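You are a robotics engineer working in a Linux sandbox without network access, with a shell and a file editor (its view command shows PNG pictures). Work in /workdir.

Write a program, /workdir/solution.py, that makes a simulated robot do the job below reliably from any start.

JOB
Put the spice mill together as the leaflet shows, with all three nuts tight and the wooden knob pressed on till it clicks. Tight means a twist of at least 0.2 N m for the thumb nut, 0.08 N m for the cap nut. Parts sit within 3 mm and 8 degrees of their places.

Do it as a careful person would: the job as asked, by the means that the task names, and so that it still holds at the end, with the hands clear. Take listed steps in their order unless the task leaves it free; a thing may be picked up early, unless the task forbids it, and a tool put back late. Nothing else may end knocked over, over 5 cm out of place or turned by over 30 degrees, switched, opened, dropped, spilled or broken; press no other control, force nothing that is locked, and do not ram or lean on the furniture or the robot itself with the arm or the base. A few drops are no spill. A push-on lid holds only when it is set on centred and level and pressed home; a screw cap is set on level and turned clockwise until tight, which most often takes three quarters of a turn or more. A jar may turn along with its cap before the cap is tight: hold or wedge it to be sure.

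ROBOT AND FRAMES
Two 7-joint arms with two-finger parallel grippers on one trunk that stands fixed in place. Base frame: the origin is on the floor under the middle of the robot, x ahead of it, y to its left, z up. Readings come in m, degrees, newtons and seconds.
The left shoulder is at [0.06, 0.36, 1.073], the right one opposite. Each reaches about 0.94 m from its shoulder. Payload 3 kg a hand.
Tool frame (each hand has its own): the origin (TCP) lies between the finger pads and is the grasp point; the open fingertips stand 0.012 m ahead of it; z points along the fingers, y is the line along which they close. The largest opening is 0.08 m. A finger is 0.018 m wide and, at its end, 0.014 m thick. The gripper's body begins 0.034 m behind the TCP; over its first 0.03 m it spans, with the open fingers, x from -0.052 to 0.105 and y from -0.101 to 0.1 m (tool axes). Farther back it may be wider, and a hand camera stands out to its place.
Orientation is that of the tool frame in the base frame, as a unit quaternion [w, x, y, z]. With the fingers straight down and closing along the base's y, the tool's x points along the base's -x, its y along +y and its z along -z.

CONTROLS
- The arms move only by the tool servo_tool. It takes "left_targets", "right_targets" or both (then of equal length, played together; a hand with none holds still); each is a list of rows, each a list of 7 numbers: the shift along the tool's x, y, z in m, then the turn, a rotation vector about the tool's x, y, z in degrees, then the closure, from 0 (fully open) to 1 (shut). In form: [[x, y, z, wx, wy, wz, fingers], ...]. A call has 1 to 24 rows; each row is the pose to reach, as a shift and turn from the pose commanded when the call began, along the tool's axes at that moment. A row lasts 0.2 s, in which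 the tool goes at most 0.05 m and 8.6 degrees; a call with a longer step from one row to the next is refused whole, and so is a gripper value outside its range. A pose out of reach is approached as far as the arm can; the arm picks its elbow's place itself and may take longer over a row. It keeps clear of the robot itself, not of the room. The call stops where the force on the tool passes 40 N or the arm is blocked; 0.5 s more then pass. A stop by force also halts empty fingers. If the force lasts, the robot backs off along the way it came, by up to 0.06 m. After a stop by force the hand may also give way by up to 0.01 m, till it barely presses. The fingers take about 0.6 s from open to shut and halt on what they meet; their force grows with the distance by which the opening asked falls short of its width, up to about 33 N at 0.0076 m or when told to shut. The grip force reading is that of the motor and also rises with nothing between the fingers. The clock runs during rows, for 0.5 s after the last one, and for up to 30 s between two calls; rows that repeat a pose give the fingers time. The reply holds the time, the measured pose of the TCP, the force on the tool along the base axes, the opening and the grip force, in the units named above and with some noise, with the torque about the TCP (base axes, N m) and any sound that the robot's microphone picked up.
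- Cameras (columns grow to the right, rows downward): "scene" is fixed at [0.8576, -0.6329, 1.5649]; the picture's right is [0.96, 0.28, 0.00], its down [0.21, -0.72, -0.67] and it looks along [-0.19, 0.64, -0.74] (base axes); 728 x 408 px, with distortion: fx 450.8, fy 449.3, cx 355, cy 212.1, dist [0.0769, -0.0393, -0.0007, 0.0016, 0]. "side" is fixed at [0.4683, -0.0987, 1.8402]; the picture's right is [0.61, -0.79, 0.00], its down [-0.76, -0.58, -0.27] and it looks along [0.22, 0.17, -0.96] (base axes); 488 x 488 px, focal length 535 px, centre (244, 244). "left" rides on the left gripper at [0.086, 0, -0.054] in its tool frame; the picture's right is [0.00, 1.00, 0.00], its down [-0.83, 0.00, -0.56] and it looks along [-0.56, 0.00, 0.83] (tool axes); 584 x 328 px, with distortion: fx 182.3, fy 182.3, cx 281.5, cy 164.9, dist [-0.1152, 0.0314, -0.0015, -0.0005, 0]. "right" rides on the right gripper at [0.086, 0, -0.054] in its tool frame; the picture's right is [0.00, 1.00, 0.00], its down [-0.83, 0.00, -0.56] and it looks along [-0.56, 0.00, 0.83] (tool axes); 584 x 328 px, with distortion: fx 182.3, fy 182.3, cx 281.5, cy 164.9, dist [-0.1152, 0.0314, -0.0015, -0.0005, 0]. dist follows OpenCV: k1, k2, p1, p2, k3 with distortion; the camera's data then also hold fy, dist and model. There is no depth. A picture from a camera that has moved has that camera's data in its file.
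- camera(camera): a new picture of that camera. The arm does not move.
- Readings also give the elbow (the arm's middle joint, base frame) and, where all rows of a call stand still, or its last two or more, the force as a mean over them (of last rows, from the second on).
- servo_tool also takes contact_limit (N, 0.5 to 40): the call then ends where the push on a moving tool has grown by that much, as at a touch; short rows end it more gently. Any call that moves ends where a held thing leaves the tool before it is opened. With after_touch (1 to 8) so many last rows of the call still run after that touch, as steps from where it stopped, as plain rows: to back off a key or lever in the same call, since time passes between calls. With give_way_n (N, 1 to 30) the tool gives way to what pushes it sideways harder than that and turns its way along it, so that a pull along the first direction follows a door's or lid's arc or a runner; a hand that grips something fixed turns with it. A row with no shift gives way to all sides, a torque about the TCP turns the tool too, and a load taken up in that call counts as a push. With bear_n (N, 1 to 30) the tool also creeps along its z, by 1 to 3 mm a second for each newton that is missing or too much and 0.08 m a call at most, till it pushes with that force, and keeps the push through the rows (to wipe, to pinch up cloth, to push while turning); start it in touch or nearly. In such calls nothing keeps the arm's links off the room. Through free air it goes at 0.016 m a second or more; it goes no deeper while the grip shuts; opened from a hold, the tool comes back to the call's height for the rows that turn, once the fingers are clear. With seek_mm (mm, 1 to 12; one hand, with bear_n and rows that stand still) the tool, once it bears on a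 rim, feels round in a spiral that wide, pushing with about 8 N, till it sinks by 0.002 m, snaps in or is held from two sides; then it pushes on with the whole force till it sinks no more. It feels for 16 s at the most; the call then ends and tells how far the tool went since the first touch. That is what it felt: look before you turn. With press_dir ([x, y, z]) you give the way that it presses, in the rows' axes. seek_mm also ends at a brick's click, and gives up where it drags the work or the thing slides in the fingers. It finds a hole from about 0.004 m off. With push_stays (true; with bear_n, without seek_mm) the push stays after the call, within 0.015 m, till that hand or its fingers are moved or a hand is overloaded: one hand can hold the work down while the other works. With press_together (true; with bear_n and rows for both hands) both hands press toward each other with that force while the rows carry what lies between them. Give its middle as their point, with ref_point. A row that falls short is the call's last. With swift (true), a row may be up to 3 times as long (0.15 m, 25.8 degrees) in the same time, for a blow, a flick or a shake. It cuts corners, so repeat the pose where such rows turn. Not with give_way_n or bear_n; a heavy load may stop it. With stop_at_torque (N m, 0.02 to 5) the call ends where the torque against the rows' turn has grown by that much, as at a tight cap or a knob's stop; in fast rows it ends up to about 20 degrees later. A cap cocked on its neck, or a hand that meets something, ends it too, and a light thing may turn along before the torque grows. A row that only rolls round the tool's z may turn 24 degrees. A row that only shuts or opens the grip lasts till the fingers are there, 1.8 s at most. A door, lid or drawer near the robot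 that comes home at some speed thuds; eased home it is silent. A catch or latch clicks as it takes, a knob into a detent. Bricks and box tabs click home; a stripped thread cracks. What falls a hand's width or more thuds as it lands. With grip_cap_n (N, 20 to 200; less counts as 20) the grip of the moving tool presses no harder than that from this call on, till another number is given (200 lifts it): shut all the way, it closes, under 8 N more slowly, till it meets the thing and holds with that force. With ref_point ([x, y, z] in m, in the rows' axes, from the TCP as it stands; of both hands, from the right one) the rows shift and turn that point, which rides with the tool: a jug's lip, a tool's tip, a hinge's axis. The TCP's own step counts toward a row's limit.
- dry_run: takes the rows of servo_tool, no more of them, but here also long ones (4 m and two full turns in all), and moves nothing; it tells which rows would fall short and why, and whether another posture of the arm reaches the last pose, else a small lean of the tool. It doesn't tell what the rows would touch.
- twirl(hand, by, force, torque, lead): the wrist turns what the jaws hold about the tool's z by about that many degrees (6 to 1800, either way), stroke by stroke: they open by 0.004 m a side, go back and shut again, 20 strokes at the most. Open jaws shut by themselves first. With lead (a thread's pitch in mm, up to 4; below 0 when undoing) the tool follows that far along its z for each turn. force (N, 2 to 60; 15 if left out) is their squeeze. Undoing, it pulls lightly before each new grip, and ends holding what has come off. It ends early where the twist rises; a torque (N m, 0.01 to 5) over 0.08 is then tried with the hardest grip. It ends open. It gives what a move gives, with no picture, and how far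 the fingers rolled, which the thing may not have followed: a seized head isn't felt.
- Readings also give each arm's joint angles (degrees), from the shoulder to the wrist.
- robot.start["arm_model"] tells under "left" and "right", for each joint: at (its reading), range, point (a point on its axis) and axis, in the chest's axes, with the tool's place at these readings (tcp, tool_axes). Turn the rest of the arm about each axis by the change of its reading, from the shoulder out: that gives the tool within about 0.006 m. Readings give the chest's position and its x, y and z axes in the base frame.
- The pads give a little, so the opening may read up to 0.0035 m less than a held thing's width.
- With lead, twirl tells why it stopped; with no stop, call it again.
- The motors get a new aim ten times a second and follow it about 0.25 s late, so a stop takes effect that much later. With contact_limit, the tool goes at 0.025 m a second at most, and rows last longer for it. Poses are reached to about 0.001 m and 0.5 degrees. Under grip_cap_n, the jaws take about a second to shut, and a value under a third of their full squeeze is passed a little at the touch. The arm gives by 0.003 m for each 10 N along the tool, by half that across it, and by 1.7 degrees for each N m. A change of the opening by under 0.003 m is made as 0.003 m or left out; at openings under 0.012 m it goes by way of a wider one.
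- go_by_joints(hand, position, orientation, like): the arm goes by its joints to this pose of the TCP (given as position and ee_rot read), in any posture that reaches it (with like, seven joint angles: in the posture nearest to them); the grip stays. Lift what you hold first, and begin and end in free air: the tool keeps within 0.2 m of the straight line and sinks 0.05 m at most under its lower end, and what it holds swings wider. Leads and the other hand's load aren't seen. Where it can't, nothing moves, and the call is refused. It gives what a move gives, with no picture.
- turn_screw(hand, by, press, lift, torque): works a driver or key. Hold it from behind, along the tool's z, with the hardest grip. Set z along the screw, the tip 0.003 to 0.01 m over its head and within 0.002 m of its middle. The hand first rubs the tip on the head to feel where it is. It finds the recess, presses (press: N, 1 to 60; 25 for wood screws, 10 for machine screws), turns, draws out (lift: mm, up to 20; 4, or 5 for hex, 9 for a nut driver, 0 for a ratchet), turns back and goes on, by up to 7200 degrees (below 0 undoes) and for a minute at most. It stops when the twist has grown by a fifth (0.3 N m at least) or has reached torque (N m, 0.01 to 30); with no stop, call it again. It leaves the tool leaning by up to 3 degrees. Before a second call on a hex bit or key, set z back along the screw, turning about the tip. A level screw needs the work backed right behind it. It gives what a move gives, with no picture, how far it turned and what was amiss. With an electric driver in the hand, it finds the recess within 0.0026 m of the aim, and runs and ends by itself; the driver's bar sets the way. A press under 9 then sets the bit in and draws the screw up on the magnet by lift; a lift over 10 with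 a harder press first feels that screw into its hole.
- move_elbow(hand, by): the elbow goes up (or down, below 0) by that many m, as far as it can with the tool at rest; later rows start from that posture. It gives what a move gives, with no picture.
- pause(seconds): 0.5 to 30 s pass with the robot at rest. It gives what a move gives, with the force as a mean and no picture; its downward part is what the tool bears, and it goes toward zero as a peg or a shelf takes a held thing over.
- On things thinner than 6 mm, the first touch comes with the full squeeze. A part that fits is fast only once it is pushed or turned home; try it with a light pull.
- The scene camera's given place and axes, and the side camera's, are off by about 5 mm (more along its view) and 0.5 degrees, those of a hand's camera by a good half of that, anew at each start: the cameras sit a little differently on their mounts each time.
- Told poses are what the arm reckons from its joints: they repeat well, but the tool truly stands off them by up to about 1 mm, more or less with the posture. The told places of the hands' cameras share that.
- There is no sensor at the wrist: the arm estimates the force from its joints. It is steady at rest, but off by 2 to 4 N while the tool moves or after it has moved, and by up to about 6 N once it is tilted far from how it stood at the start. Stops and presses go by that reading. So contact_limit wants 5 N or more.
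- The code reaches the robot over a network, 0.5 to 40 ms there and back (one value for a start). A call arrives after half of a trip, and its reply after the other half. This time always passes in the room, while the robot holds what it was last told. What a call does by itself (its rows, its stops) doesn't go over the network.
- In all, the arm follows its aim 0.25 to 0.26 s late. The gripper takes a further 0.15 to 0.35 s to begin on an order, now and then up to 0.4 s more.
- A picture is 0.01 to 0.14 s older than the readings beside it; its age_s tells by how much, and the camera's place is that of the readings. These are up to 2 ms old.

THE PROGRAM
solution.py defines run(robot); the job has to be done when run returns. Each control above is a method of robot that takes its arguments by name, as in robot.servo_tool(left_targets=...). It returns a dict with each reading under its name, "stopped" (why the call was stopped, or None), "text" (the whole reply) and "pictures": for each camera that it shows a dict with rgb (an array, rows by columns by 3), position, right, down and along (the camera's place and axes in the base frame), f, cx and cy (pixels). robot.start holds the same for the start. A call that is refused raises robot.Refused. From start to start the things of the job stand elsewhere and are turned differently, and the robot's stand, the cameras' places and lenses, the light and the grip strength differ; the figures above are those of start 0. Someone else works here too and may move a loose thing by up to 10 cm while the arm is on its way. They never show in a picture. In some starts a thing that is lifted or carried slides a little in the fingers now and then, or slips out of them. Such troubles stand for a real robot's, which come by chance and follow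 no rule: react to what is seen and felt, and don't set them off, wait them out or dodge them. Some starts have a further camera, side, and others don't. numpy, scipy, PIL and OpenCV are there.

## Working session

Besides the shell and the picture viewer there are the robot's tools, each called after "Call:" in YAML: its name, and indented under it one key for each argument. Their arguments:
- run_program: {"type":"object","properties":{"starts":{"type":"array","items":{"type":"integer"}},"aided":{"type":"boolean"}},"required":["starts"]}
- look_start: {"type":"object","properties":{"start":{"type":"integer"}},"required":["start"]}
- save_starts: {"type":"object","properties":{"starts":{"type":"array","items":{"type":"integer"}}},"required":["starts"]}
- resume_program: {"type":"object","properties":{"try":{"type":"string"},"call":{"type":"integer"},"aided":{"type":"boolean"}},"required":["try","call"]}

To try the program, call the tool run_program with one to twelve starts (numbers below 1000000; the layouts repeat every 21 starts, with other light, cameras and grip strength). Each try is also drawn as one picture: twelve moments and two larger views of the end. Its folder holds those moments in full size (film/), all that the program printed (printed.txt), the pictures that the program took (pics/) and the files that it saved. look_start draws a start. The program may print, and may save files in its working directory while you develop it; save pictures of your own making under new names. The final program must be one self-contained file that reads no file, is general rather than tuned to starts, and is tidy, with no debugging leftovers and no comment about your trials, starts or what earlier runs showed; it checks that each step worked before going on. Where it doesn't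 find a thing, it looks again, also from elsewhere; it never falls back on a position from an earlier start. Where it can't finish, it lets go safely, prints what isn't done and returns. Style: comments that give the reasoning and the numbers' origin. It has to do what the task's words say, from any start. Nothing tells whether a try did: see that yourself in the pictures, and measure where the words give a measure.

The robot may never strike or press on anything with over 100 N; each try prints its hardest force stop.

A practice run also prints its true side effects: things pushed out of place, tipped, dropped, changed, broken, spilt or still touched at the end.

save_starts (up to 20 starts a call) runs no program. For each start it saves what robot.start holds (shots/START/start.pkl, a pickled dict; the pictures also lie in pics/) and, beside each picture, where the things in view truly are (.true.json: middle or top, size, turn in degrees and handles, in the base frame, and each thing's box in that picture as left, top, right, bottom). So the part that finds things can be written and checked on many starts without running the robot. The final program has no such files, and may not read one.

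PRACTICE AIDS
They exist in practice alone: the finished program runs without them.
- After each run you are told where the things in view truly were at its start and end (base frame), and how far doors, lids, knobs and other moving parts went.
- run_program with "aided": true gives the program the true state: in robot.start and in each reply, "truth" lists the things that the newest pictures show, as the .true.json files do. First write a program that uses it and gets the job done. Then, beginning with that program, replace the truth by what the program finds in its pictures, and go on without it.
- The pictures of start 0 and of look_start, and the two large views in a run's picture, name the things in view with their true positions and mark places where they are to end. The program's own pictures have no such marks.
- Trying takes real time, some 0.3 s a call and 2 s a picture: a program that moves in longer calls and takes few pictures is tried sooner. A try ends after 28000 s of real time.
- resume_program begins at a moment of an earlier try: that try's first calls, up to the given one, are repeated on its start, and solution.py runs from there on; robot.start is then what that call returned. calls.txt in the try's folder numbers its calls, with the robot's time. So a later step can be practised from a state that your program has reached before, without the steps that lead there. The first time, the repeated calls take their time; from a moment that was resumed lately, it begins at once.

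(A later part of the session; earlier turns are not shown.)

```bash
cd /workdir && cat src/d_arm.py src/e_plan.py
```

```text
def pointing(toward, tilt=0.0, roll=0.0):
    """The tool's axes with its camera side toward a bearing, and the fingers tilted from straight down that way."""
    return turn(Z, toward) @ turn(Y, -tilt) @ np.diag([1.0, -1.0, -1.0]) @ turn(X, roll)


def stretch(shoulder, pose):
    """How far the wrist must be from the shoulder: it lies 207 mm behind the TCP and 88 mm off the tool's axis."""
    arm = pose.p - pose.R[:, 2] * 207 - shoulder
    along = arm @ pose.R[:, 2]
    return float(np.hypot(along, np.sqrt(max(arm @ arm - along ** 2, 0)) - 88))


class Arm:
    """One arm. Every move is planned from the measured pose, so errors don't add up."""

    def __init__(self, robot, name):
        self.robot, self.name, self.side = robot, name, 1 if name == "left" else -1
        self.shoulder = np.array([60.0, 360.0 * self.side, 1073.0])
        self.reply, self.mount = robot.start, Pose()
        self.model = robot.start["arm_model"][name]
        self.load, self.held, self.girth = None, None, 0.0  # the part in the fingers, its pose in the tool's axes, and its width
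        self.closure, self.heard = float(np.clip(1 - self.width / 80, 0, 1)), ""

    def read(self, key):
        return self.reply[f"{self.name}_{key}"]

    @property
    def pose(self):
        w, x, y, z = self.read("ee_rot")
        return Pose(np.array(self.read("position")) * 1000, Rotation.from_quat([x, y, z, w]).as_matrix())

    @property
    def width(self):
        return self.read("gripper_width") * 1000

    @property
    def lost(self):
        """Whether the load has left the jaws: they are shut (the hopper's wall reads 3 mm) or on something else."""
        return self.load is not None and (self.width < 1.5 or abs(self.width - self.girth) > max(3, 0.15 * self.girth))

    @property
    def short(self):
        """Whether the last move ended at a limit of the arm."""
        return any("out of reach" in key for key in self.reply)

    def rows(self, poses):
        here, rows, last = self.pose.inverse(), [], np.zeros(3)
        for step in (here @ pose for pose in poses):
            # Past half a turn the rotation vector has to grow on, not flip over.
            spin = Rotation.from_matrix(step.R).as_rotvec(degrees=True)
            last = min(spin, spin - 360 * unit(spin), key=lambda option: np.linalg.norm(option - last))
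            rows.append([*map(float, step.p / 1000), *map(float, last), self.closure])
        return rows

    def servo(self, rows, **options):
        self.reply = self.robot.servo_tool(**{f"{self.name}_targets": rows}, **options)
        self.closure = rows[-1][6]
        self.heard += str(self.reply.get("heard", ""))
        return not self.reply["stopped"] and not self.short

    def play(self, poses, **options):
        """Follow poses; False if the arm was stopped or fell short."""
        return all(self.servo(self.rows(poses[i:i + 24]), **options) for i in range(0, len(poses), 24))

    def winding(self, pose):
        """The bearing of the tool's x, counted so that the wrist's dead zone is never crossed."""
        middle = bearing(pose.p - self.shoulder) + 132 * self.side
        return middle + wrap(bearing(pose.R[:, 1]) + 90 - middle)

    def between(self, a, b, step=35.0, swing=7.0):
        """Poses from a to b, the TCP in a straight line and the wrist turning the way that it can."""
        spin = self.winding(b) - self.winding(a)
        unspun = b.turned(Z, -spin)
        count = int(max(1, np.ceil(np.linalg.norm(b.p - a.p) / step), np.ceil(np.hypot(spin, a.angle_to(unspun)) / swing)))
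        return [a.toward(unspun, k / count).turned(Z, spin * k / count) for k in range(1, count + 1)]

    def drawn_in(self, a, b, step=25.0, swing=6.0):
        """The poses between a and b, drawn in toward the shoulder where a turning wrist would be out of reach."""
        limit = max(705, stretch(self.shoulder, a), stretch(self.shoulder, b)) + 1
        poses = []
        for pose in self.between(a, b, step, swing):
            while stretch(self.shoulder, pose) > limit:
                pose = pose.shifted(-2 * heading(bearing(pose.p - self.shoulder)))
            poses.append(pose)
        return poses

    def move(self, *goals, step=25.0, **options):
        """Go through goals; False if the arm was stopped or fell short."""
        return all(self.play(self.drawn_in(self.pose, goal, step), **options) for goal in goals)

    def settle(self, goal, within=0.6):
        """Go to goal, and take up what the servo leaves over."""
        for _ in range(3):
            if np.linalg.norm(self.pose.p - goal.p) < within and self.pose.angle_to(goal) < 0.3:
                break
            if not self.move(goal, step=5, contact_limit=10):
                break

    def withdraw(self, by):
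        """Draw the hand slowly out of a tight place. A finger that rubs on something is given three tries to get by."""
        goal = self.pose.shifted(by)
        return any(self.move(goal, step=5, contact_limit=10) for _ in range(3))

    def can(self, *goals):
        """Whether the joints allow the way through goals from the posture that the arm has now."""
        stations = [self.pose, *goals]
        poses = [pose for a, b in zip(stations, goals) for pose in self.drawn_in(a, b, step=150, swing=30)]
        reply = self.robot.dry_run(**{f"{self.name}_targets": self.rows(poses[:24])})
        return not any("fall short" in key for key in reply)

    def tool_at(self, joints):
        """The tool's pose at these joint angles."""
        chain, model = Pose(Z * self.shoulder[2]), self.model
        for angle, at, point, axis in zip(joints, model["at"], np.array(model["point"]) * 1000, model["axis"]):
            chain = chain @ Pose().turned(unit(np.array(axis)), angle - at, point)
        return chain @ Pose(np.array(model["tcp"]) * 1000, Rotation.from_matrix(np.transpose(model["tool_axes"])).as_matrix())

    def posture(self, tool):
        """Joint angles that reach tool with the elbow up and the forearm little rolled, or None if there are none."""
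        def misses(joints):
            miss = tool.inverse() @ self.tool_at(joints)
            return [*miss.p, *(3 * Rotation.from_matrix(miss.R).as_rotvec(degrees=True)), joints[2] / 50, joints[4] / 100]

        out = bearing(tool.p - self.shoulder)
        low, high = np.transpose(self.model["range"]) + [[4], [-4]]
        first = np.clip([-out * self.side, 45, 0, 85, 0, 30, (self.winding(tool) - out) * self.side - 180], low + 1, high - 1)
        best = least_squares(misses, first, bounds=(low, high), ftol=1e-3)
        return best.x if np.linalg.norm(best.fun[:6]) < 1 else None

    def unwind(self, goal):
        """Go to goal by the joints, into a plain posture; False if the robot finds no way."""
        joints, (x, y, z, w) = self.posture(goal), Rotation.from_matrix(goal.R).as_quat()
        try:
            self.reply = self.robot.go_by_joints(hand=self.name, position=(goal.p / 1000).tolist(), orientation=[float(c) for c in (w, x, y, z)],
                                                 **({} if joints is None else {"like": joints.tolist()}))
        except self.robot.Refused:
            return False
        return True

    def fingers(self, width, **options):
        self.servo([[0.0] * 6 + [float(np.clip(1 - width / 80, 0, 1))]], **options)

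    def look(self):
        picture = self.robot.camera(camera=self.name)["pictures"][self.name]
        return View(picture, self.mount, self.pose, self.width)


class Hold:
    """A way to hold a part: the tool's pose in the part's axes, the part's width there, and the turns
    about the part's own axis at which the same hold can be taken. cost ranks it among the others."""

    def __init__(self, tool, width, turns, cost):
        self.tool, self.width, self.turns, self.cost = tool, width, turns, cost


ALL_ROUND = range(0, 360, 10)


def pinches(width, point, tilts, turns=ALL_ROUND, toward=0, cost=0.0):
    """Holds with upright pads and the TCP at point. The first tilt is the best."""
    return [Hold(Pose(point, pointing(toward, tilt)), width, turns, cost + abs(tilt - tilts[0]) / 15) for tilt in tilts]


class Part:
    """One thing on the table. period is the turn after which it looks the same (10 stands for round) and seat
    its place in the case's axes. Counted from that place upward, it begins to go over the shaft or a stud
    at entry, can last catch on something at ledge, and is let go at short. girths tell where it can be pinched
    when it has fallen over: a point, the line of the pinch (None: across its axis) and the width there."""

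    def __init__(self, name, shape, material, period, seat=None, entry=0, ledge=0, short=0, holds=(), girths=()):
        self.name, self.shape, self.material, self.period = name, shape, material, period
        self.seat = None if seat is None else Pose(seat)
        self.entry, self.ledge, self.short = entry, ledge, short
        self.holds, self.spare_holds, self.girths = holds, (), girths
        self.reversible = shape in (RING, BRIDGE, SPACER)  # the same either way up
        self.pose, self.taken_from, self.turned = None, None, 0.0
        self.seated, self.astray = False, False  # astray: it may have fallen over

    @property
    def tipped(self):
        return self.pose.lean > 12

    @cached_property
    def rests(self):
        return [rest for rest in rests(self.shape, self.period) if rest.lean < 170 or not self.reversible]

    @cached_property
    def props(self):
        """How a long part may come to lie on its neighbours: with one end raised, or level on something as high as the holder."""
        sloping = [self.rests[0].turned(Y, slope) for slope in (-22, -14, -7, 7, 14, 22)]
        props = [pose.shifted(-Z * pose(self.shape.points)[:, 2].min()) for pose in sloping] + [self.rests[0].shifted(Z * 25)]
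        return props if self.shape in (SHAFT, BRIDGE, CRANK) else []


def make_parts():
    """All things, the large and plainly coloured ones first: in this order they are looked for."""
    # At a tilt of 35 degrees the hand's camera looks straight down, past the held part onto its seat.
    # A tilted fingertip's lowest corner lies 15 mm under the TCP; the heights keep it 1.5 mm or more over the table
    # and over what lies round the seat. Cone and ring go 80 mm down the shaft, which passes the palm at 42 degrees.
    tilts, along_bar = (35, 45, 25, 15), (10, 0, 20, 30, 40, -10, -20)
    # The hopper is wider than the jaws, so they take its wall, which leans by 21 degrees, at the rim.
    rim = [Hold(Pose([-38.5, 0, 38.9], turn(Y, -21) @ pointing(side, 38)), 4.0, ALL_ROUND, 0) for side in (-90, 90)]
    bar = [hold for x in (-28, 0, 28) for hold in pinches(26, (x, 0, 16.7), along_bar, (0, 180))]
    # The crank's hub turns in the fingers until it lies flat on them, at 30 degrees to its arm.
    hub = pinches(23.4, (0, 0, 16.7), along_bar, (-30, 30, 150, 210)) + pinches(25.5, (0, 0, 16.7), along_bar, (0, 180), cost=3)

    def girths(level, width, height):
        return [((0, 0, level), None, width), ((0, 0, height / 2), Z, height)]

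    def thumb_nut(name, stud):
        return Part(name, NUT, "brass", 10, (stud, 0, 150), 10, 10, 6, pinches(26.8, (0, 0, 19), (*tilts, 0)), girths(10, 26.8, 15))

    parts = [Part("case", CASE, "dark wood", 360), Part("leaflet", LEAFLET, None, 360),
             Part("hopper", HOPPER, "brass", 10, (0, 0, 97), 95, 8, 0, rim, [((0, 0, 5), None, 60)]),
             Part("holder", HOLDER, "pale wood", 90),
             Part("shaft", SHAFT, "rod", 10, (0, 0, 60.5), 20, 20, 0, pinches(9.4, (0, 0, 100), tilts),
                  [((0, 0, level), None, 9.4) for level in (98, 62, 8)]),
             Part("drawer", DRAWER, "pale wood", 360, (0, -52, 14), 0, 0, 0, pinches(59, (0, -4.5, 30), (45, 35), [0], 90),
                  [((0, 41, 14), X, 52), ((0, 12, 24), X, 52), ((0, 81.5, 30), Y, 3.5)]),
             Part("bridge", BRIDGE, "iron", 180, (0, 0, 140), 52, 20, 0, bar),
             Part("crank", CRANK, "red", 360, (0, 0, 172), 20, 9, 0, hub, [((85, 0, 22), X, 5.5)]),
             Part("spacer", SPACER, "blue", 10, (0, 0, 160), 32, 11, 0, pinches(27.8, (0, 0, 17), tilts), girths(6, 27.8, 12)),
             Part("ring", RING, "steel", 60, (0, 0, 84), 108, 9, 0, pinches(44.6, (0, -6, 26), (42, 50), range(0, 360, 60), 90), girths(10.6, 48, 21.3)),
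             Part("bush", BUSH, "bronze", 10, (0, 0, 140), 52, 10, 0, pinches(23.4, (0, 0, 26.5), tilts), [*girths(15, 23.4, 20), ((0, 0, 4), None, 15.5)]),
             thumb_nut("thumb nut", STUDS[0]), thumb_nut("second thumb nut", STUDS[1]),
             # The crank's far end gives by 10 mm under a light push, so the knob goes below its seat.
             Part("knob", KNOB, "pale wood", 10, (85, 0, 182), 16, 5, -5, pinches(25.8, (0, 0, 33), tilts), girths(26, 25.8, 34)),
             Part("cap nut", CAP, "iron", 10, (0, 0, 182), 10, 10, 6, pinches(26.2, (0, 0, 19), (*tilts, 0)), girths(8, 26.2, 21)),
             # Held low on its taper, the cone is let go on the shaft's hexagon and slides the rest of the way.
             Part("cone", CONE, "steel", 60, (0, 0, 84), 108, 17, 6, pinches(25.5, (-6, 0, 21), (42, 50), range(0, 360, 5)), girths(9, 26, 24))]
    parts = {part.name: part for part in parts}
    parts["crank"].spare_holds = [hold for toward in range(0, 360, 30) for hold in pinches(5.9, (85, 0, 27), (35, 45), [0], toward)]
    parts["drawer"].spare_holds = [hold for toward in (90, 270) for y in (25, 70) for hold in pinches(52, (0, y, 31), (20, 0, 40), [0], toward)]
    return parts


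def fallen_holds(part, pose):
    """The holds on a part that has fallen over and lies at pose. The pad's middle is at a girth or, near the table, its lowest corner."""
    holds, axis = [], pose.R[:, 2]
    for point, line, width in part.girths if pose.lean > 12 else ():
        if line is not None:
            lines = [pose.R @ line] * int(abs(pose.R[2] @ line) < 0.4)
        else:
            lines = [np.cross(Z, axis)] if flat(axis) > 0.5 else [heading(angle) for angle in range(0, 180, 15)]
        # Beyond these tilts the camera or the housing opposite it meets the table.
        for across, side, tilt in itertools.product(lines, (-90, 90), (-30, -15, 0, 20, 35, 50)):
            R, corner = pointing(bearing(across) + side, tilt), np.array([-9 * np.sign(tilt), 0, 12])
            inward = np.array([0, 0, 4]) - corner
            on_pad = corner + inward * min(1, (pose(point)[2] - TABLE - 1.5) / (R @ inward)[2])
            holds.append(Hold(pose.inverse() @ Pose(pose(point) - R @ on_pad, R), width, [0], 0))
    return holds


def on_edge(point, R):
    """The tool's pose with axes R that has the lowest edge of the tilted fingertips at point."""
    return Pose(point - R @ [-9, 0, 12], R)


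def hand_boxes(opening):
    """The hand as boxes (lowest and highest corner) in the tool's axes; the fingertips come first."""
    half = opening / 2
    fingers = [((-x, half, z0), (x, half + y, z1)) for x, y, z0, z1 in
               ((9, 14, -9, 12), (9.5, 17.5, -14, -9), (10, 21.5, -19, -14), (11, 26, -36, -19))]
    boxes = [box for low, high in fingers for box in ((low, high), ((low[0], -high[1], low[2]), (high[0], -low[1], high[2])))]
    return np.array(boxes + [((-17, -101, -70), (17, 101, -34)), ((-32, -103, -110), (32, 103, -70)),  # palm
                             ((-53, -35, -95), (-17, 35, -44)),  # the housing opposite the camera
                             ((17, -16, -80), (80, 16, -65)), ((78, -14, -80), (106, 14, -46)),  # camera
                             ((-50, -50, -260), (50, 50, -110))], float)  # wrist


def hand_points(tool, opening):
    """Points at most 5 mm apart in as much of the hand as is low enough to meet a part on the table."""
    grids = [np.meshgrid(*(np.linspace(a, b, int((b - a) / 5) + 2) for a, b in zip(*box))) for box in hand_boxes(opening)]
    points = tool(np.vstack([np.stack(grid, -1).reshape(-1, 3) for grid in grids]))
    return points[points[:, 2] < TABLE + 50]


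def gap(pose, boxes, cloud, within=25.0):
    """The least distance, up to within, between boxes that stand at pose and the points of cloud."""
    points = pose.inverse()(cloud)
    points = points[((points > boxes[:, 0].min(0) - within) & (points < boxes[:, 1].max(0) + within)).all(1)]
    for low, high in boxes if len(points) else ():
        outside = np.maximum(np.maximum(low - points, points - high), 0)
        within = min(within, float(np.sqrt(np.einsum("ij,ij->i", outside, outside).min())))
    return within


def wrist_of(arm, tool):
    back = arm.shoulder - tool.p
    return tool.p - tool.R[:, 2] * 207 + 88 * unit(back - tool.R[:, 2] * (back @ tool.R[:, 2]))


def wrist_gap(arm, tool, cloud):
    """The wrist's joints fill a ball of 75 mm, and the forearm joins them from the side, up to 125 mm from its middle."""
    wrist = wrist_of(arm, tool)
    side = 70 * unit(np.cross(wrist - arm.shoulder, Z))
    return min(float(np.linalg.norm(cloud - middle, axis=1).min(initial=500.0)) - radius
               for middle, radius in ((wrist, 75), (wrist + side, 55), (wrist - side, 55)))


def headroom(tool, boxes):
    """How far the lowest corner of boxes, which stand at tool, is over the table."""
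    return tool(np.stack([np.where(corner, boxes[:, 1], boxes[:, 0]) for corner in itertools.product((0, 1), repeat=3)]))[..., 2].min() - TABLE


def room(arm, tool, opening, cloud, way=Z):
    """The least gap between the hand and the points of cloud or the table, as it comes to tool from along way."""
    boxes = hand_boxes(opening)
    cloud = cloud[np.hypot(*(cloud - tool.p)[:, :2].T) < 330]
    gaps = [gap(tool.shifted(way * lift), boxes, cloud, 10) for lift in (0, 8, 20, 40, 70, 110)]
    # The fingertips are meant to come within 1.5 mm of the table.
    tips = np.inf if headroom(tool, boxes[:8]) > 0.5 else 0
    return min(tips, headroom(tool, boxes[8:]), wrist_gap(arm, tool, cloud), *gaps)


def wrist_bend(arm, tool):
    """Roughly the sixth joint's angle with the elbow up, from the upper arm's 327 mm and the forearm's 393 mm."""
    out = heading(bearing(tool.p - arm.shoulder))
    wrist = wrist_of(arm, tool) - arm.shoulder
    span = np.linalg.norm(wrist)
    inner = np.arccos(np.clip((393 ** 2 + span ** 2 - 327 ** 2) / (2 * 393 * span), -1, 1))
    return 78 + np.degrees(np.arcsin(wrist[2] / span) - inner - np.arctan2(tool.R[:, 2] @ out, -tool.R[2, 2]))


def strain(arm, tool):
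    """How ill a pose suits the arm; infinite where it is out of reach, near the wrist's dead zone or too far from upright."""
    length = max(stretch(arm.shoulder, tool.shifted(Z * lift)) for lift in (0, 60))
    twist = (arm.winding(tool) - bearing(tool.p - arm.shoulder)) * arm.side
    if length > 714 or not -35 < twist < 290 or tool.lean < 118 or abs(tool.R[2, 1]) > 0.5:
        return np.inf
    # The sixth joint ends at -33 degrees. At 0 the wrist is straight, and may flip over and wind up to its stops;
    # fingers that point down, or to the arm's own side, keep it bent.
    bend = wrist_bend(arm, tool)
    aside = np.degrees(np.arcsin(tool.R[:, 2] @ heading(bearing(tool.p - arm.shoulder) + 90 * arm.side)))
    return max(length - 690, 0) / 10 + abs(twist - 15) / 60 + max(18 - max(bend, aside), 0) / 8 + max(-18 - bend, 0) / 6


def effort(arm, tool, opening, cloud, way=Z, wanted=7.0):
    """The cost of bringing the hand to tool: its strain, and each millimetre of room that is lacking."""
    cost = strain(arm, tool)
    if cost < np.inf:
        free = room(arm, tool, opening, cloud, way)
        cost += max(wanted - free, 0) if free > 1.2 else np.inf
    return cost


class Plan:
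    """One move of a part: the arm, the tool's pose in the part's axes, the jaws' width and where the part goes."""

    def __init__(self, cost, arm, grip, width, goal):
        self.cost, self.arm, self.grip, self.width, self.goal = cost, arm, grip, width, goal


def opening_for(width):
    return min(80.0, width + 16)


def approach(pose, tool):
    """The way back from a grip on a part at pose. Fingers come straight down to what stands, and along their own line to what has fallen."""
    return -tool.R[:, 2] if pose.lean > 12 else Z


def grips(arms, part, pose, cloud, holds):
    """The holds that can be taken on part at pose, as {(arm, hold): {turn: cost}}."""
    def cost(arm, hold, angle):
        tool, opening = pose @ Pose.upright((0, 0, 0), angle) @ hold.tool, opening_for(hold.width)
        way = approach(pose, tool)
        total = effort(arm, tool, opening, cloud, way)
        if way is not Z and total < np.inf:
            own = pose(part.shape.walls)
            if room(arm, tool, opening, own, way) < 1.2 or effort(arm, tool.shifted(way * 48), opening, np.vstack([cloud, own])) == np.inf:
                return np.inf
        return total

    holds = [hold for hold in holds if gap(hold.tool, hand_boxes(0)[8:], part.shape.walls) > 3]
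    found = {(arm, hold): {angle: cost(arm, hold, angle) for angle in hold.turns} for arm in arms for hold in holds}
    found = {key: {angle: cost for angle, cost in costs.items() if cost < np.inf} for key, costs in found.items()}
    return {key: costs for key, costs in found.items() if costs}


def plans(part, takes, goal, cloud, way=Z):
    """The moves that bring part from one of the grips in takes to goal, or to a pose that looks like it; best first."""
    found = []
    for (arm, hold), costs in takes.items():
        placing = {}
        for (angle, cost), spin in itertools.product(costs.items(), range(0, 360, part.period)):
            total = (angle + spin) % 360
            if total not in placing:
                placing[total] = effort(arm, goal @ Pose.upright((0, 0, 0), total) @ hold.tool, hold.width + 5, cloud, way, 5.0)
            if placing[total] < np.inf:
                found.append((cost + placing[total] + hold.cost, arm, hold, angle, spin))
    found.sort(key=lambda option: option[0])
    return [Plan(cost, arm, Pose.upright((0, 0, 0), angle) @ hold.tool, hold.width, goal.turned(Z, spin))
            for cost, arm, hold, angle, spin in found[:200]]
```

```bash
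cd /workdir && cat src/g_bench.py src/h_eyes.py
```

```text
class Mishap(Exception):
    """A step went wrong in a way that another attempt may put right."""


class Bench:
    """What stands on the table, and the arms' moves among it."""

    def __init__(self, robot):
        self.robot, self.parts = robot, make_parts()
        self.arms, self.case = [Arm(robot, "left"), Arm(robot, "right")], self.parts["case"]
        self.working = list(self.arms)  # the arms that are not parked

    def standing(self, *but):
        return [part for part in self.parts.values() if part.pose is not None and part not in but]

    def loose(self, *but):
        return [part for part in self.standing(*but) if part.holds and not part.seated]

    def movable(self, *but):
        """The loose parts that can be set aside: the shaft can't stand by itself."""
        return self.loose(*but, self.parts["shaft"])

    def cloud(self, *but):
        """Points all over the things. One that was taken and is now astray may be anywhere, but most likely at its seat."""
        unseen = [part for part in self.parts.values() if part.pose is None and part.astray and part.taken_from and part not in but]
        return np.vstack([np.zeros((0, 3)), *(part.pose(part.shape.skin) for part in self.standing(*but)),
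                          *((self.case.pose @ self.seat_of(part))(part.shape.skin) for part in unseen)])

    def hiding(self, part, within=np.inf):
        """The neighbours that may hide some of part."""
        return [(other.shape, other.pose) for other in self.standing(part) if within == np.inf or flat(other.pose.p - part.pose.p) < within]

    def seat_of(self, part):
        """Where part belongs, in the case's axes. Cone and crank are keyed to the shaft, and the knob goes with the crank."""
        if part.shape is KNOB and self.parts["crank"].seated:
            return self.case.pose.inverse() @ self.parts["crank"].pose @ Pose([85, 0, 10])
        if part.shape in (CONE, CRANK) and self.parts["shaft"].seated:
            return part.seat.turned(Z, wrap(self.parts["shaft"].pose.yaw - self.case.pose.yaw, 60))
        return part.seat

    def over_seat(self, part):
        return part.entry > 0 and flat(part.pose.p - self.case.pose(self.seat_of(part).p)) < 10 and part.pose.p[2] > TABLE + 50

    def move_case(self, pose):
        """Take a new pose of the case; what is mounted on it goes along."""
        before, self.case.pose = self.case.pose, Pose.upright(pose.p, pose.yaw)
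        for part in self.standing():
            if part.seated:
                part.pose = self.case.pose @ before.inverse() @ part.pose

    def clearance(self, arm, tool, cloud):
        """The least gap between the hand with its load, at tool, and the points of cloud. A loose part may have been
        moved meanwhile, so the table counts as 30 mm higher; the load may have slid down, so it counts as 15 mm longer."""
        cloud, boxes = cloud[cloud[:, 2] > tool.p[2] - 150], hand_boxes(arm.width)
        least = min(headroom(tool, boxes) - 30, gap(tool, boxes, cloud), wrist_gap(arm, tool, cloud))
        if arm.load:
            shape, pose = arm.load.shape, tool @ arm.held
            least = min(least, pose(shape.points)[:, 2].min() - TABLE - 30, gap(pose, np.array([[shape.low - Z * 15, shape.high]]), cloud))
        return least

    def route(self, arm, start, goal):
        """The stations from start to goal: up, across at the lowest level that clears everything by 15 mm, and down."""
        cloud = self.cloud(arm.load)
        for level in range(int(min(start.p[2], goal.p[2])), 1120, 15):
            a, b = (pose.shifted(Z * max(0, level - pose.p[2])) for pose in (start, goal))
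            if all(self.clearance(arm, tool, cloud) >= 15 for tool in arm.drawn_in(a, b)):
                break
        return [pose for before, pose in zip((start, a, b), (a, b, goal)) if np.linalg.norm(pose.p - before.p) + pose.angle_to(before) > 0.5]

    def aloft(self, arm, pose):
        """pose, raised to where a move by the joints clears the mill and the leaflet: it may sink by 50 mm and stray by 200."""
        pose = pose.shifted(Z * max(0, 1070 - pose.p[2]))
        while pose.p[0] > 760 or stretch(arm.shoulder, pose) > 690:
            pose = pose.shifted(-10 * heading(bearing(pose.p - arm.shoulder)))
        return pose

    def follow(self, arm, goal):
        """Take the route to goal; False if the arm fell short."""
        stations = self.route(arm, arm.pose, goal)
        arrived = arm.move(*stations)
        if arm.lost or stations and arm.reply["stopped"]:
            raise Mishap(f"the {arm.name} arm was held up on its way, or lost its load")
        return arrived

    def go(self, arm, goal, *then):
        """Bring the tool to goal, in a posture from which it can go on through then. Straight moves let
        the elbow wander and may wind the wrist up to its stops; a move by the joints puts that right.
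        That move goes high, so with a load it is made only if there is no other way."""
        joints = arm.read("joint angles")
        wound = abs(joints[2]) > 60 or abs(joints[4]) > 110 or then and (abs(joints[2]) > 45 or abs(joints[4]) > 100 or joints[5] < 0)
        if wound and not arm.load or not arm.can(*self.route(arm, arm.pose, goal), *then) or not self.follow(arm, goal):
            self.note("unwind", arm, joints)
            self.follow(arm, self.aloft(arm, arm.pose))
            if not arm.unwind(self.aloft(arm, goal)):
                arm.unwind(Pose([620, 200 * arm.side, 1100], goal.R))
            self.note("unwound", arm, arm.read("joint angles"))
            if not self.follow(arm, goal):
                raise Mishap(f"the {arm.name} arm fell short")

    def travel(self, arm, goal, *then):
        """As go, with the other arm out of the way."""
        for other in [other for other in self.working if other is not arm]:
            self.park(other)
        self.working = [arm]
        self.go(arm, goal, *then)

    def park(self, arm):
        """Take the arm off the table, to its own side."""
        toward = np.clip(arm.winding(arm.pose) * arm.side, 70, 180) * arm.side
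        self.go(arm, Pose([610, 430 * arm.side, 1090], pointing(toward)))
        self.working = [other for other in self.working if other is not arm]


def eye_pose(target, distance, toward, tilt):
    """The tool's pose that puts target in the middle of the hand camera's picture."""
    R = pointing(toward, tilt)
    return Pose(target - R @ (CAMERA.p + CAMERA.R[:, 2] * distance), R)


class Eyes(Bench):
    """Finding things with the hands' cameras."""

    # A thing that is there has a merit of 0.6 to 0.9, a chance likeness or a shadow one of 0.5 at most.
    FOUND = 0.52

    def __init__(self, robot):
        super().__init__(robot)
        self.calibrated, self.ground = False, None  # ground: where things have stood, so that there is table for sure
        self.setbacks = 0  # the failed attempts at the step in hand

    def view_from(self, arm, pose):
        """A picture from pose, or from as near it as reach and room allow."""
        cloud = self.cloud(arm.load)
        while stretch(arm.shoulder, pose) > 700 or self.clearance(arm, pose, cloud) < 15:
            pose = pose.shifted(-5 * heading(bearing(pose.p - arm.shoulder)) if stretch(arm.shoulder, pose) > 700 else Z * 5)
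        self.travel(arm, pose)
        return arm.look()

    def sweep(self, arm):
        """Six views of the arm's half of the table from 300 mm over it. Each setback shifts them, to see round what hid a thing."""
        aside = (0, 45, -45)[self.setbacks % 3]
        ys = [55 + arm.side * out + aside for out in (350, 205, 60)]
        arm.fingers(80)
        return [self.view_from(arm, Pose([x, y, 975], pointing(0, tilt))) for x, tilt, row in ((676, 20, ys), (780, 35, ys[::-1])) for y in row]

    def calibrate(self, arm, sweep):
        """Find how the arm's camera truly sits on its mount. Four views of the case with the wrist turned
        differently tell its shift; those of the sweep, which have the case off to one side, tell its roll."""
        case, out = self.case.pose, bearing(self.case.pose.p - arm.shoulder)
        views = [self.view_from(arm, eye_pose(case([0, 0, 100]), distance, out + twist * arm.side, tilt))
                 for twist, tilt, distance in ((0, 45, 200), (0, 20, 220), (90, 0, 210), (180, 0, 210))]
        for view in views:
            view.camera = view.told
        # Each view alone finds the case off by the camera's shift, turned as the camera was.
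        seen = [fit([view], CASE, case, [*on_top(10), ("slide", Z, 10)])[0].p for view in views]
        solution = np.linalg.lstsq(np.vstack([np.c_[np.eye(3, 2), -view.told.R] for view in views]), np.concatenate(seen - Z * TABLE), rcond=None)[0]
        mount, case, _ = fit_mount(views, Pose(solution[2:]), CASE, Pose([*solution[:2], TABLE], case.R), (2.5, 1.5, 1.0))
        arm.mount, case, quality = fit_mount(views + sweep, mount, CASE, case, (4, 2.5, 1.5, 1.0, 0.8))
        self.note("mount", arm, case, quality)
        if quality < 0.6:
            raise Mishap("the case was not seen well")
        self.move_case(case)
        return views

    def find_case(self, views):
        search = Search(views, self.case, [(part.shape, part.pose) for part in self.standing() if part.shape is LEAFLET or part.seated])
        merit, pose = search.judge(self.case.pose) if self.calibrated else (0, None)
        if merit < self.FOUND:
            merit, pose = search.best(self.case.rests[:1])
        self.note("found", self.case, merit, pose)
        if merit < 0.3:
            raise Mishap("the case was not found")
        # From above it looks the same both ways round; the drawer's slot is on the side that can be worked from.
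        self.move_case(pose.turned(Z, 180 * (pose.R[0, 1] < 0)))

    def examine(self, part, near):
        """Find out how part lies, from three close views of the place near."""
        arm = min(self.arms, key=lambda arm: flat(near - arm.shoulder) + 60 * (arm not in self.working))
        out, spot = bearing(near - arm.shoulder), np.array([*near[:2], TABLE])
        arm.fingers(80)
        # A long part needs more distance. Each setback turns the three stations round, and the hand's shadow with them.
        distance = 215 if part.props else 160 + 15 * (self.setbacks % 3)
        views = [self.view_from(arm, eye_pose(spot + heading(out + way + 35 * max(self.setbacks - 1, 0)) * distance / 3, distance, out, 38))
                 for way in (180, 75, -75)]
        merit, pose = Search(views, part, self.hiding(part)).best(part.rests + part.props, spot)
        self.note("examined", part, merit, pose, views)
        # In the hand's shadow the shaft is nearly as grey as the table. The longer a part is missed, the less is asked.
        least = self.FOUND - (0.14 if part.shape is SHAFT else 0.04 * np.clip(self.setbacks - 1, 0, 3))
        part.pose, part.astray = (pose, False) if merit > least else (None, True)

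    def find(self, views, part):
        """Look for part all over the table. What may have fallen over, or is in doubt, gets a closer look."""
        search, examined = Search(views, part, self.hiding(part)), []
        merit, pose = (0, None) if part.astray or part.shape is SHAFT else search.best(part.rests[:1])
        if merit > self.FOUND + 0.04:
            part.pose = pose
        else:
            # What is lost most likely lies between where it was taken and the mill.
            near = self.case.pose.p if part.taken_from is None else (self.case.pose.p + part.taken_from.p) / 2
            for merit, pose in sorted(search.ranked(part.rests + part.props[-1:]), key=lambda found: flat(found[1].p - near) / 2000 - found[0]):
                spot = pose(part.shape.middle)
                if part.pose is None and merit > 0.2 and len(examined) < 3 and all(flat(spot - other) > 40 for other in examined):
                    examined.append(spot)
                    self.examine(part, spot)
        self.note("found", part, merit, part.pose)

    def survey(self):
        """Look over the whole table, and take the place of everything that isn't mounted anew."""
        sweeps = {arm: self.sweep(arm) for arm in self.arms[::-1]}
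        views = [view for sweep in sweeps.values() for view in sweep]
        self.note("survey", views)
        self.find_case(views)
        if not self.calibrated:
            ahead = [self.calibrate(arm, sweeps[arm])[0] for arm in self.arms]
            self.parts["leaflet"].pose = find_leaflet(ahead + [view for sweep in sweeps.values() for view in sweep[3:]], [(CASE, self.case.pose)])
            self.calibrated = True
        for part in self.loose():
            if self.over_seat(part):
                self.inspect(self.working[0], part, 0.58)
        wanted = [part for part in self.parts.values() if part.material and part is not self.case and not part.seated]
        for part in wanted:
            if part.pose is not None and not self.over_seat(part):
                part.astray |= part.tipped
                merit, pose = Search(views, part, self.hiding(part)).judge(part.pose)
                self.note("found", part, merit, pose)
                part.pose = pose if merit > self.FOUND + 0.04 and not part.astray else None
        # What is astray comes last, when all else is accounted for.
        for part in sorted(wanted, key=lambda part: part.astray):
            if part.pose is None and part.shape is SHAFT and self.parts["holder"].pose is not None:
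                standing = self.parts["holder"].pose.shifted(Z * 7)
                merit, pose = Search(views, part, self.hiding(part)).judge(standing)
                self.note("found", part, merit, pose)
                part.pose, part.astray = (standing, False) if merit > 0.3 else (None, True)
            if part.pose is None:
                self.find(views, part)
            if part.pose is None and part.entry and part.taken_from:
                self.inspect(self.working[0], part, 0.58 if self.setbacks < 3 else 0.5)
        missing = [part.name for part in wanted if part.pose is None]
        if missing and self.setbacks < 3:
            raise Mishap(f"not found: {', '.join(missing)}")
        self.ground = self.ground or Delaunay(self.cloud(self.parts["leaflet"])[::20, :2])

    def confirm(self, arm, part, reach):
        """Look at part from where the hand is, and take its place from that picture."""
        view, middle, guesses, freedoms = arm.look(), part.pose(part.shape.middle), [part.pose], on_top(reach)
        if part.period > 90 or part.tipped or part.period == 60 and reach > 3:
            freedoms.append(("spin", Z, reach, middle))
        if reach > 3 and not part.tipped and part.shape is CONE:
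            guesses = [part.pose.turned(Z, spin) for spin in (0, -15, 15, 30)]
        if reach > 3 and not part.tipped and part.shape is CRANK:  # from afar its two ends look alike
            guesses.append(part.pose.turned(Z, 180, part.pose([41.5, 0, 0])))
        hiding = self.hiding(part, 130)
        pose, quality = fit_best(view, part.shape, guesses, freedoms, hiding)
        if reach > 3 and part.tipped:  # steps of like length also match when shifted by one
            pose, quality = max((pose, quality), fit([view], part.shape, part.pose, [*on_top(1.5), ("spin", Z, 4, middle)], hiding), key=lambda found: found[1])
        self.note("confirm", view, part, pose, quality)
        # Bright steel shows its edges poorly. A poor view is believed sooner where the part has just been seen or found anew.
        if quality < max(0.5 - 0.08 * (part.material in ("steel", "rod")) - 0.1 * (reach < 2) - 0.06 * self.setbacks, 0.3):
            part.astray = not part.seated and part.taken_from is not None
            raise Mishap(f"the {part.name} is not where it was")
        part.pose = pose

    def see_case(self, view, reach=3, hiding=()):
        """Take the case's place anew, as this view has it."""
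        case, quality = fit([view], CASE, self.case.pose, on_top(reach, reach / 2), [*hiding, *self.hiding(self.case, 100)])
        self.note("case", case.p - self.case.pose.p, case.yaw - self.case.pose.yaw, quality)
        if quality < 0.55:
            raise Mishap("the case is not where it was")
        self.move_case(case)
        return view

    def sight(self, arm):
        """Measure the held part and the case in one picture, so that the camera's own errors cancel."""
        part, view, tool = arm.load, arm.look(), arm.pose
        pads, guess = unit(tool.R[:, 1] * [1, 1, 0]), tool @ arm.held
        freedoms = [("slide", np.cross(pads, Z), 3), ("slide", pads, 1)] + [("spin", Z, 2)] * (part.shape in (CRANK, BRIDGE, DRAWER))
        if part.shape is CONE:
            # It tapers by 1 in 3, so the jaws' width tells how far it has slid down in them.
            guess = guess.shifted(Z * 3 * min(arm.width - arm.girth + 0.3, 0))
            pose, quality = fit_best(view, CONE, [guess.turned(Z, spin) for spin in (0, -15, 15, 30)], [*freedoms, ("spin", Z, 8)])
            self.note("sight", view, arm, pose, quality, pose, quality)
        else:
            pose, quality = fit([view], part.shape, guess, freedoms)
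            # Its height shows only in its size, so a slide in the fingers is believed only where it fits clearly better.
            slid, slid_quality = fit([view], part.shape, guess.shifted(-Z * 3), [*freedoms, ("slide", Z, 6)])
            self.note("sight", view, arm, pose, quality, slid, slid_quality)
            if slid.p[2] < pose.p[2] - 3 and slid_quality > quality + 0.12:
                pose, quality = slid, slid_quality
        if part.shape is SHAFT:  # only from so near does the small hexagon show how it is turned
            top, _ = fit_best(view, SHAFT_TOP, [pose.turned(Z, spin) for spin in range(-30, 30, 10)],
                              [("slide", np.cross(pads, Z), 1.5), ("slide", pads, 1), ("spin", Z, 5), ("slide", Z, 1.5)])
            self.note("shaft yaw", wrap(top.yaw - pose.yaw), _)
            pose = pose.turned(Z, top.yaw - pose.yaw)
        arm.held = tool.inverse() @ pose
        if quality < 0.3:
            raise Mishap(f"the {part.name} sits askew in the fingers")
        return self.see_case(view, 4, [(part.shape, pose)])

    def overlook(self, arm, height):
        """A view of the mill at that height, from 30 degrees off the vertical and clear of the fingers."""
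        out = bearing(self.case.pose.p - arm.shoulder) + (25 + 15 * (self.setbacks % 2)) * arm.side
        return self.view_from(arm, eye_pose(self.case.pose([0, 0, max(height, 110)]) - heading(out) * 70, 170, out, 45))

    def fit_crank(self, view, pose, reach, droop, freedom, hiding):
        """Fit the crank on the shaft, turned by up to reach from pose. Until the cap nut is down, its far end
        droops by up to 13 degrees. After a setback it may have been swung anywhere."""
        spins = range(0, 360, 10) if self.setbacks and reach > 10 else range(-(reach // 10) * 10, reach + 1, 10)
        guesses = [pose.turned(pose.R[:, 1], droop).turned(Z, spin) for spin in spins]
        return max((fit([view], CRANK, guess, [("spin", Z, 5), ("spin", guess.R[:, 1], droop + 1), freedom(guess)], hiding)
                    for guess in guesses), key=lambda found: found[1])

    def inspect(self, arm, part, least):
        """See how high part has come to rest over its seat; it counts as seated, as caught higher up, or as astray.
        A part that is there shows 0.65 to 0.95 of its edges, and what lies round an empty seat up to 0.55 of them."""
        view = self.see_case(self.overlook(arm, part.seat.p[2]))
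        if part.shape is KNOB and self.parts["crank"].seated:
            self.see_crank(view, 20, [(KNOB, self.case.pose @ self.seat_of(part))])
        # A nut stays on the start of its thread until it is turned, and the knob on its catch until it is pressed.
        seat = self.case.pose @ self.seat_of(part)
        rest = Pose.upright(seat.p + Z * {NUT: 6, CAP: 6, KNOB: 3}.get(part.shape, 0), (seat if part.pose is None else part.pose).yaw)
        hiding = [(other.shape, other.pose) for other in self.standing(part) if other.seated or other is self.case]
        if part.shape is CRANK:
            pose, quality = self.fit_crank(view, rest.shifted(Z * 6), 20, 7, lambda _: ("slide", Z, 8), hiding)
        else:
            freedoms = [("spin", Z, 30)] if part.shape is RING else on_top(1.5) if part.shape is KNOB else []
            pose, quality = fit([view], part.shape, rest, [("slide", Z, 3), *freedoms], hiding)
            raised, raised_quality = fit([view], part.shape, rest.shifted(Z * 6), [("slide", Z, 14), *freedoms], hiding)
            if raised_quality > quality + 0.08:
                pose, quality = raised, raised_quality
        high = pose.p[2] - rest.p[2]
        self.note("inspect", view, part, pose, high, quality)
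        part.astray = quality < least or high < -7
        part.seated = not part.astray and high < (7 if part.shape is CRANK else 4.5)
        part.pose = None if part.astray else Pose.upright(rest.p + Z * high * (not part.seated), pose.yaw)

    def turn_crank(self, pose):
        """Take a new pose of the mounted crank; the knob goes along."""
        self.parts["crank"].pose, knob = pose, self.parts["knob"]
        if knob.seated:
            knob.pose = self.case.pose @ self.seat_of(knob)

    def see_crank(self, view, reach, hiding=()):
        """Take the mounted crank's turn anew, and its slack on the shaft."""
        crank = self.parts["crank"]
        hiding = [*hiding, *((part.shape, part.pose) for part in self.standing(crank) if part.seated and part.pose.p[2] > crank.pose.p[2] + 5)]
        droop = 1 if self.parts["cap nut"].turned > 2000 else 6
        pose, quality = self.fit_crank(view, crank.pose, reach, droop, lambda guess: ("slide", heading(guess.yaw), 1), hiding)
        self.note("confirm", view, crank, pose, quality)
        if quality < 0.5:
            raise Mishap("the crank is not where it was")
        self.turn_crank(Pose.upright(pose.p, pose.yaw))
```

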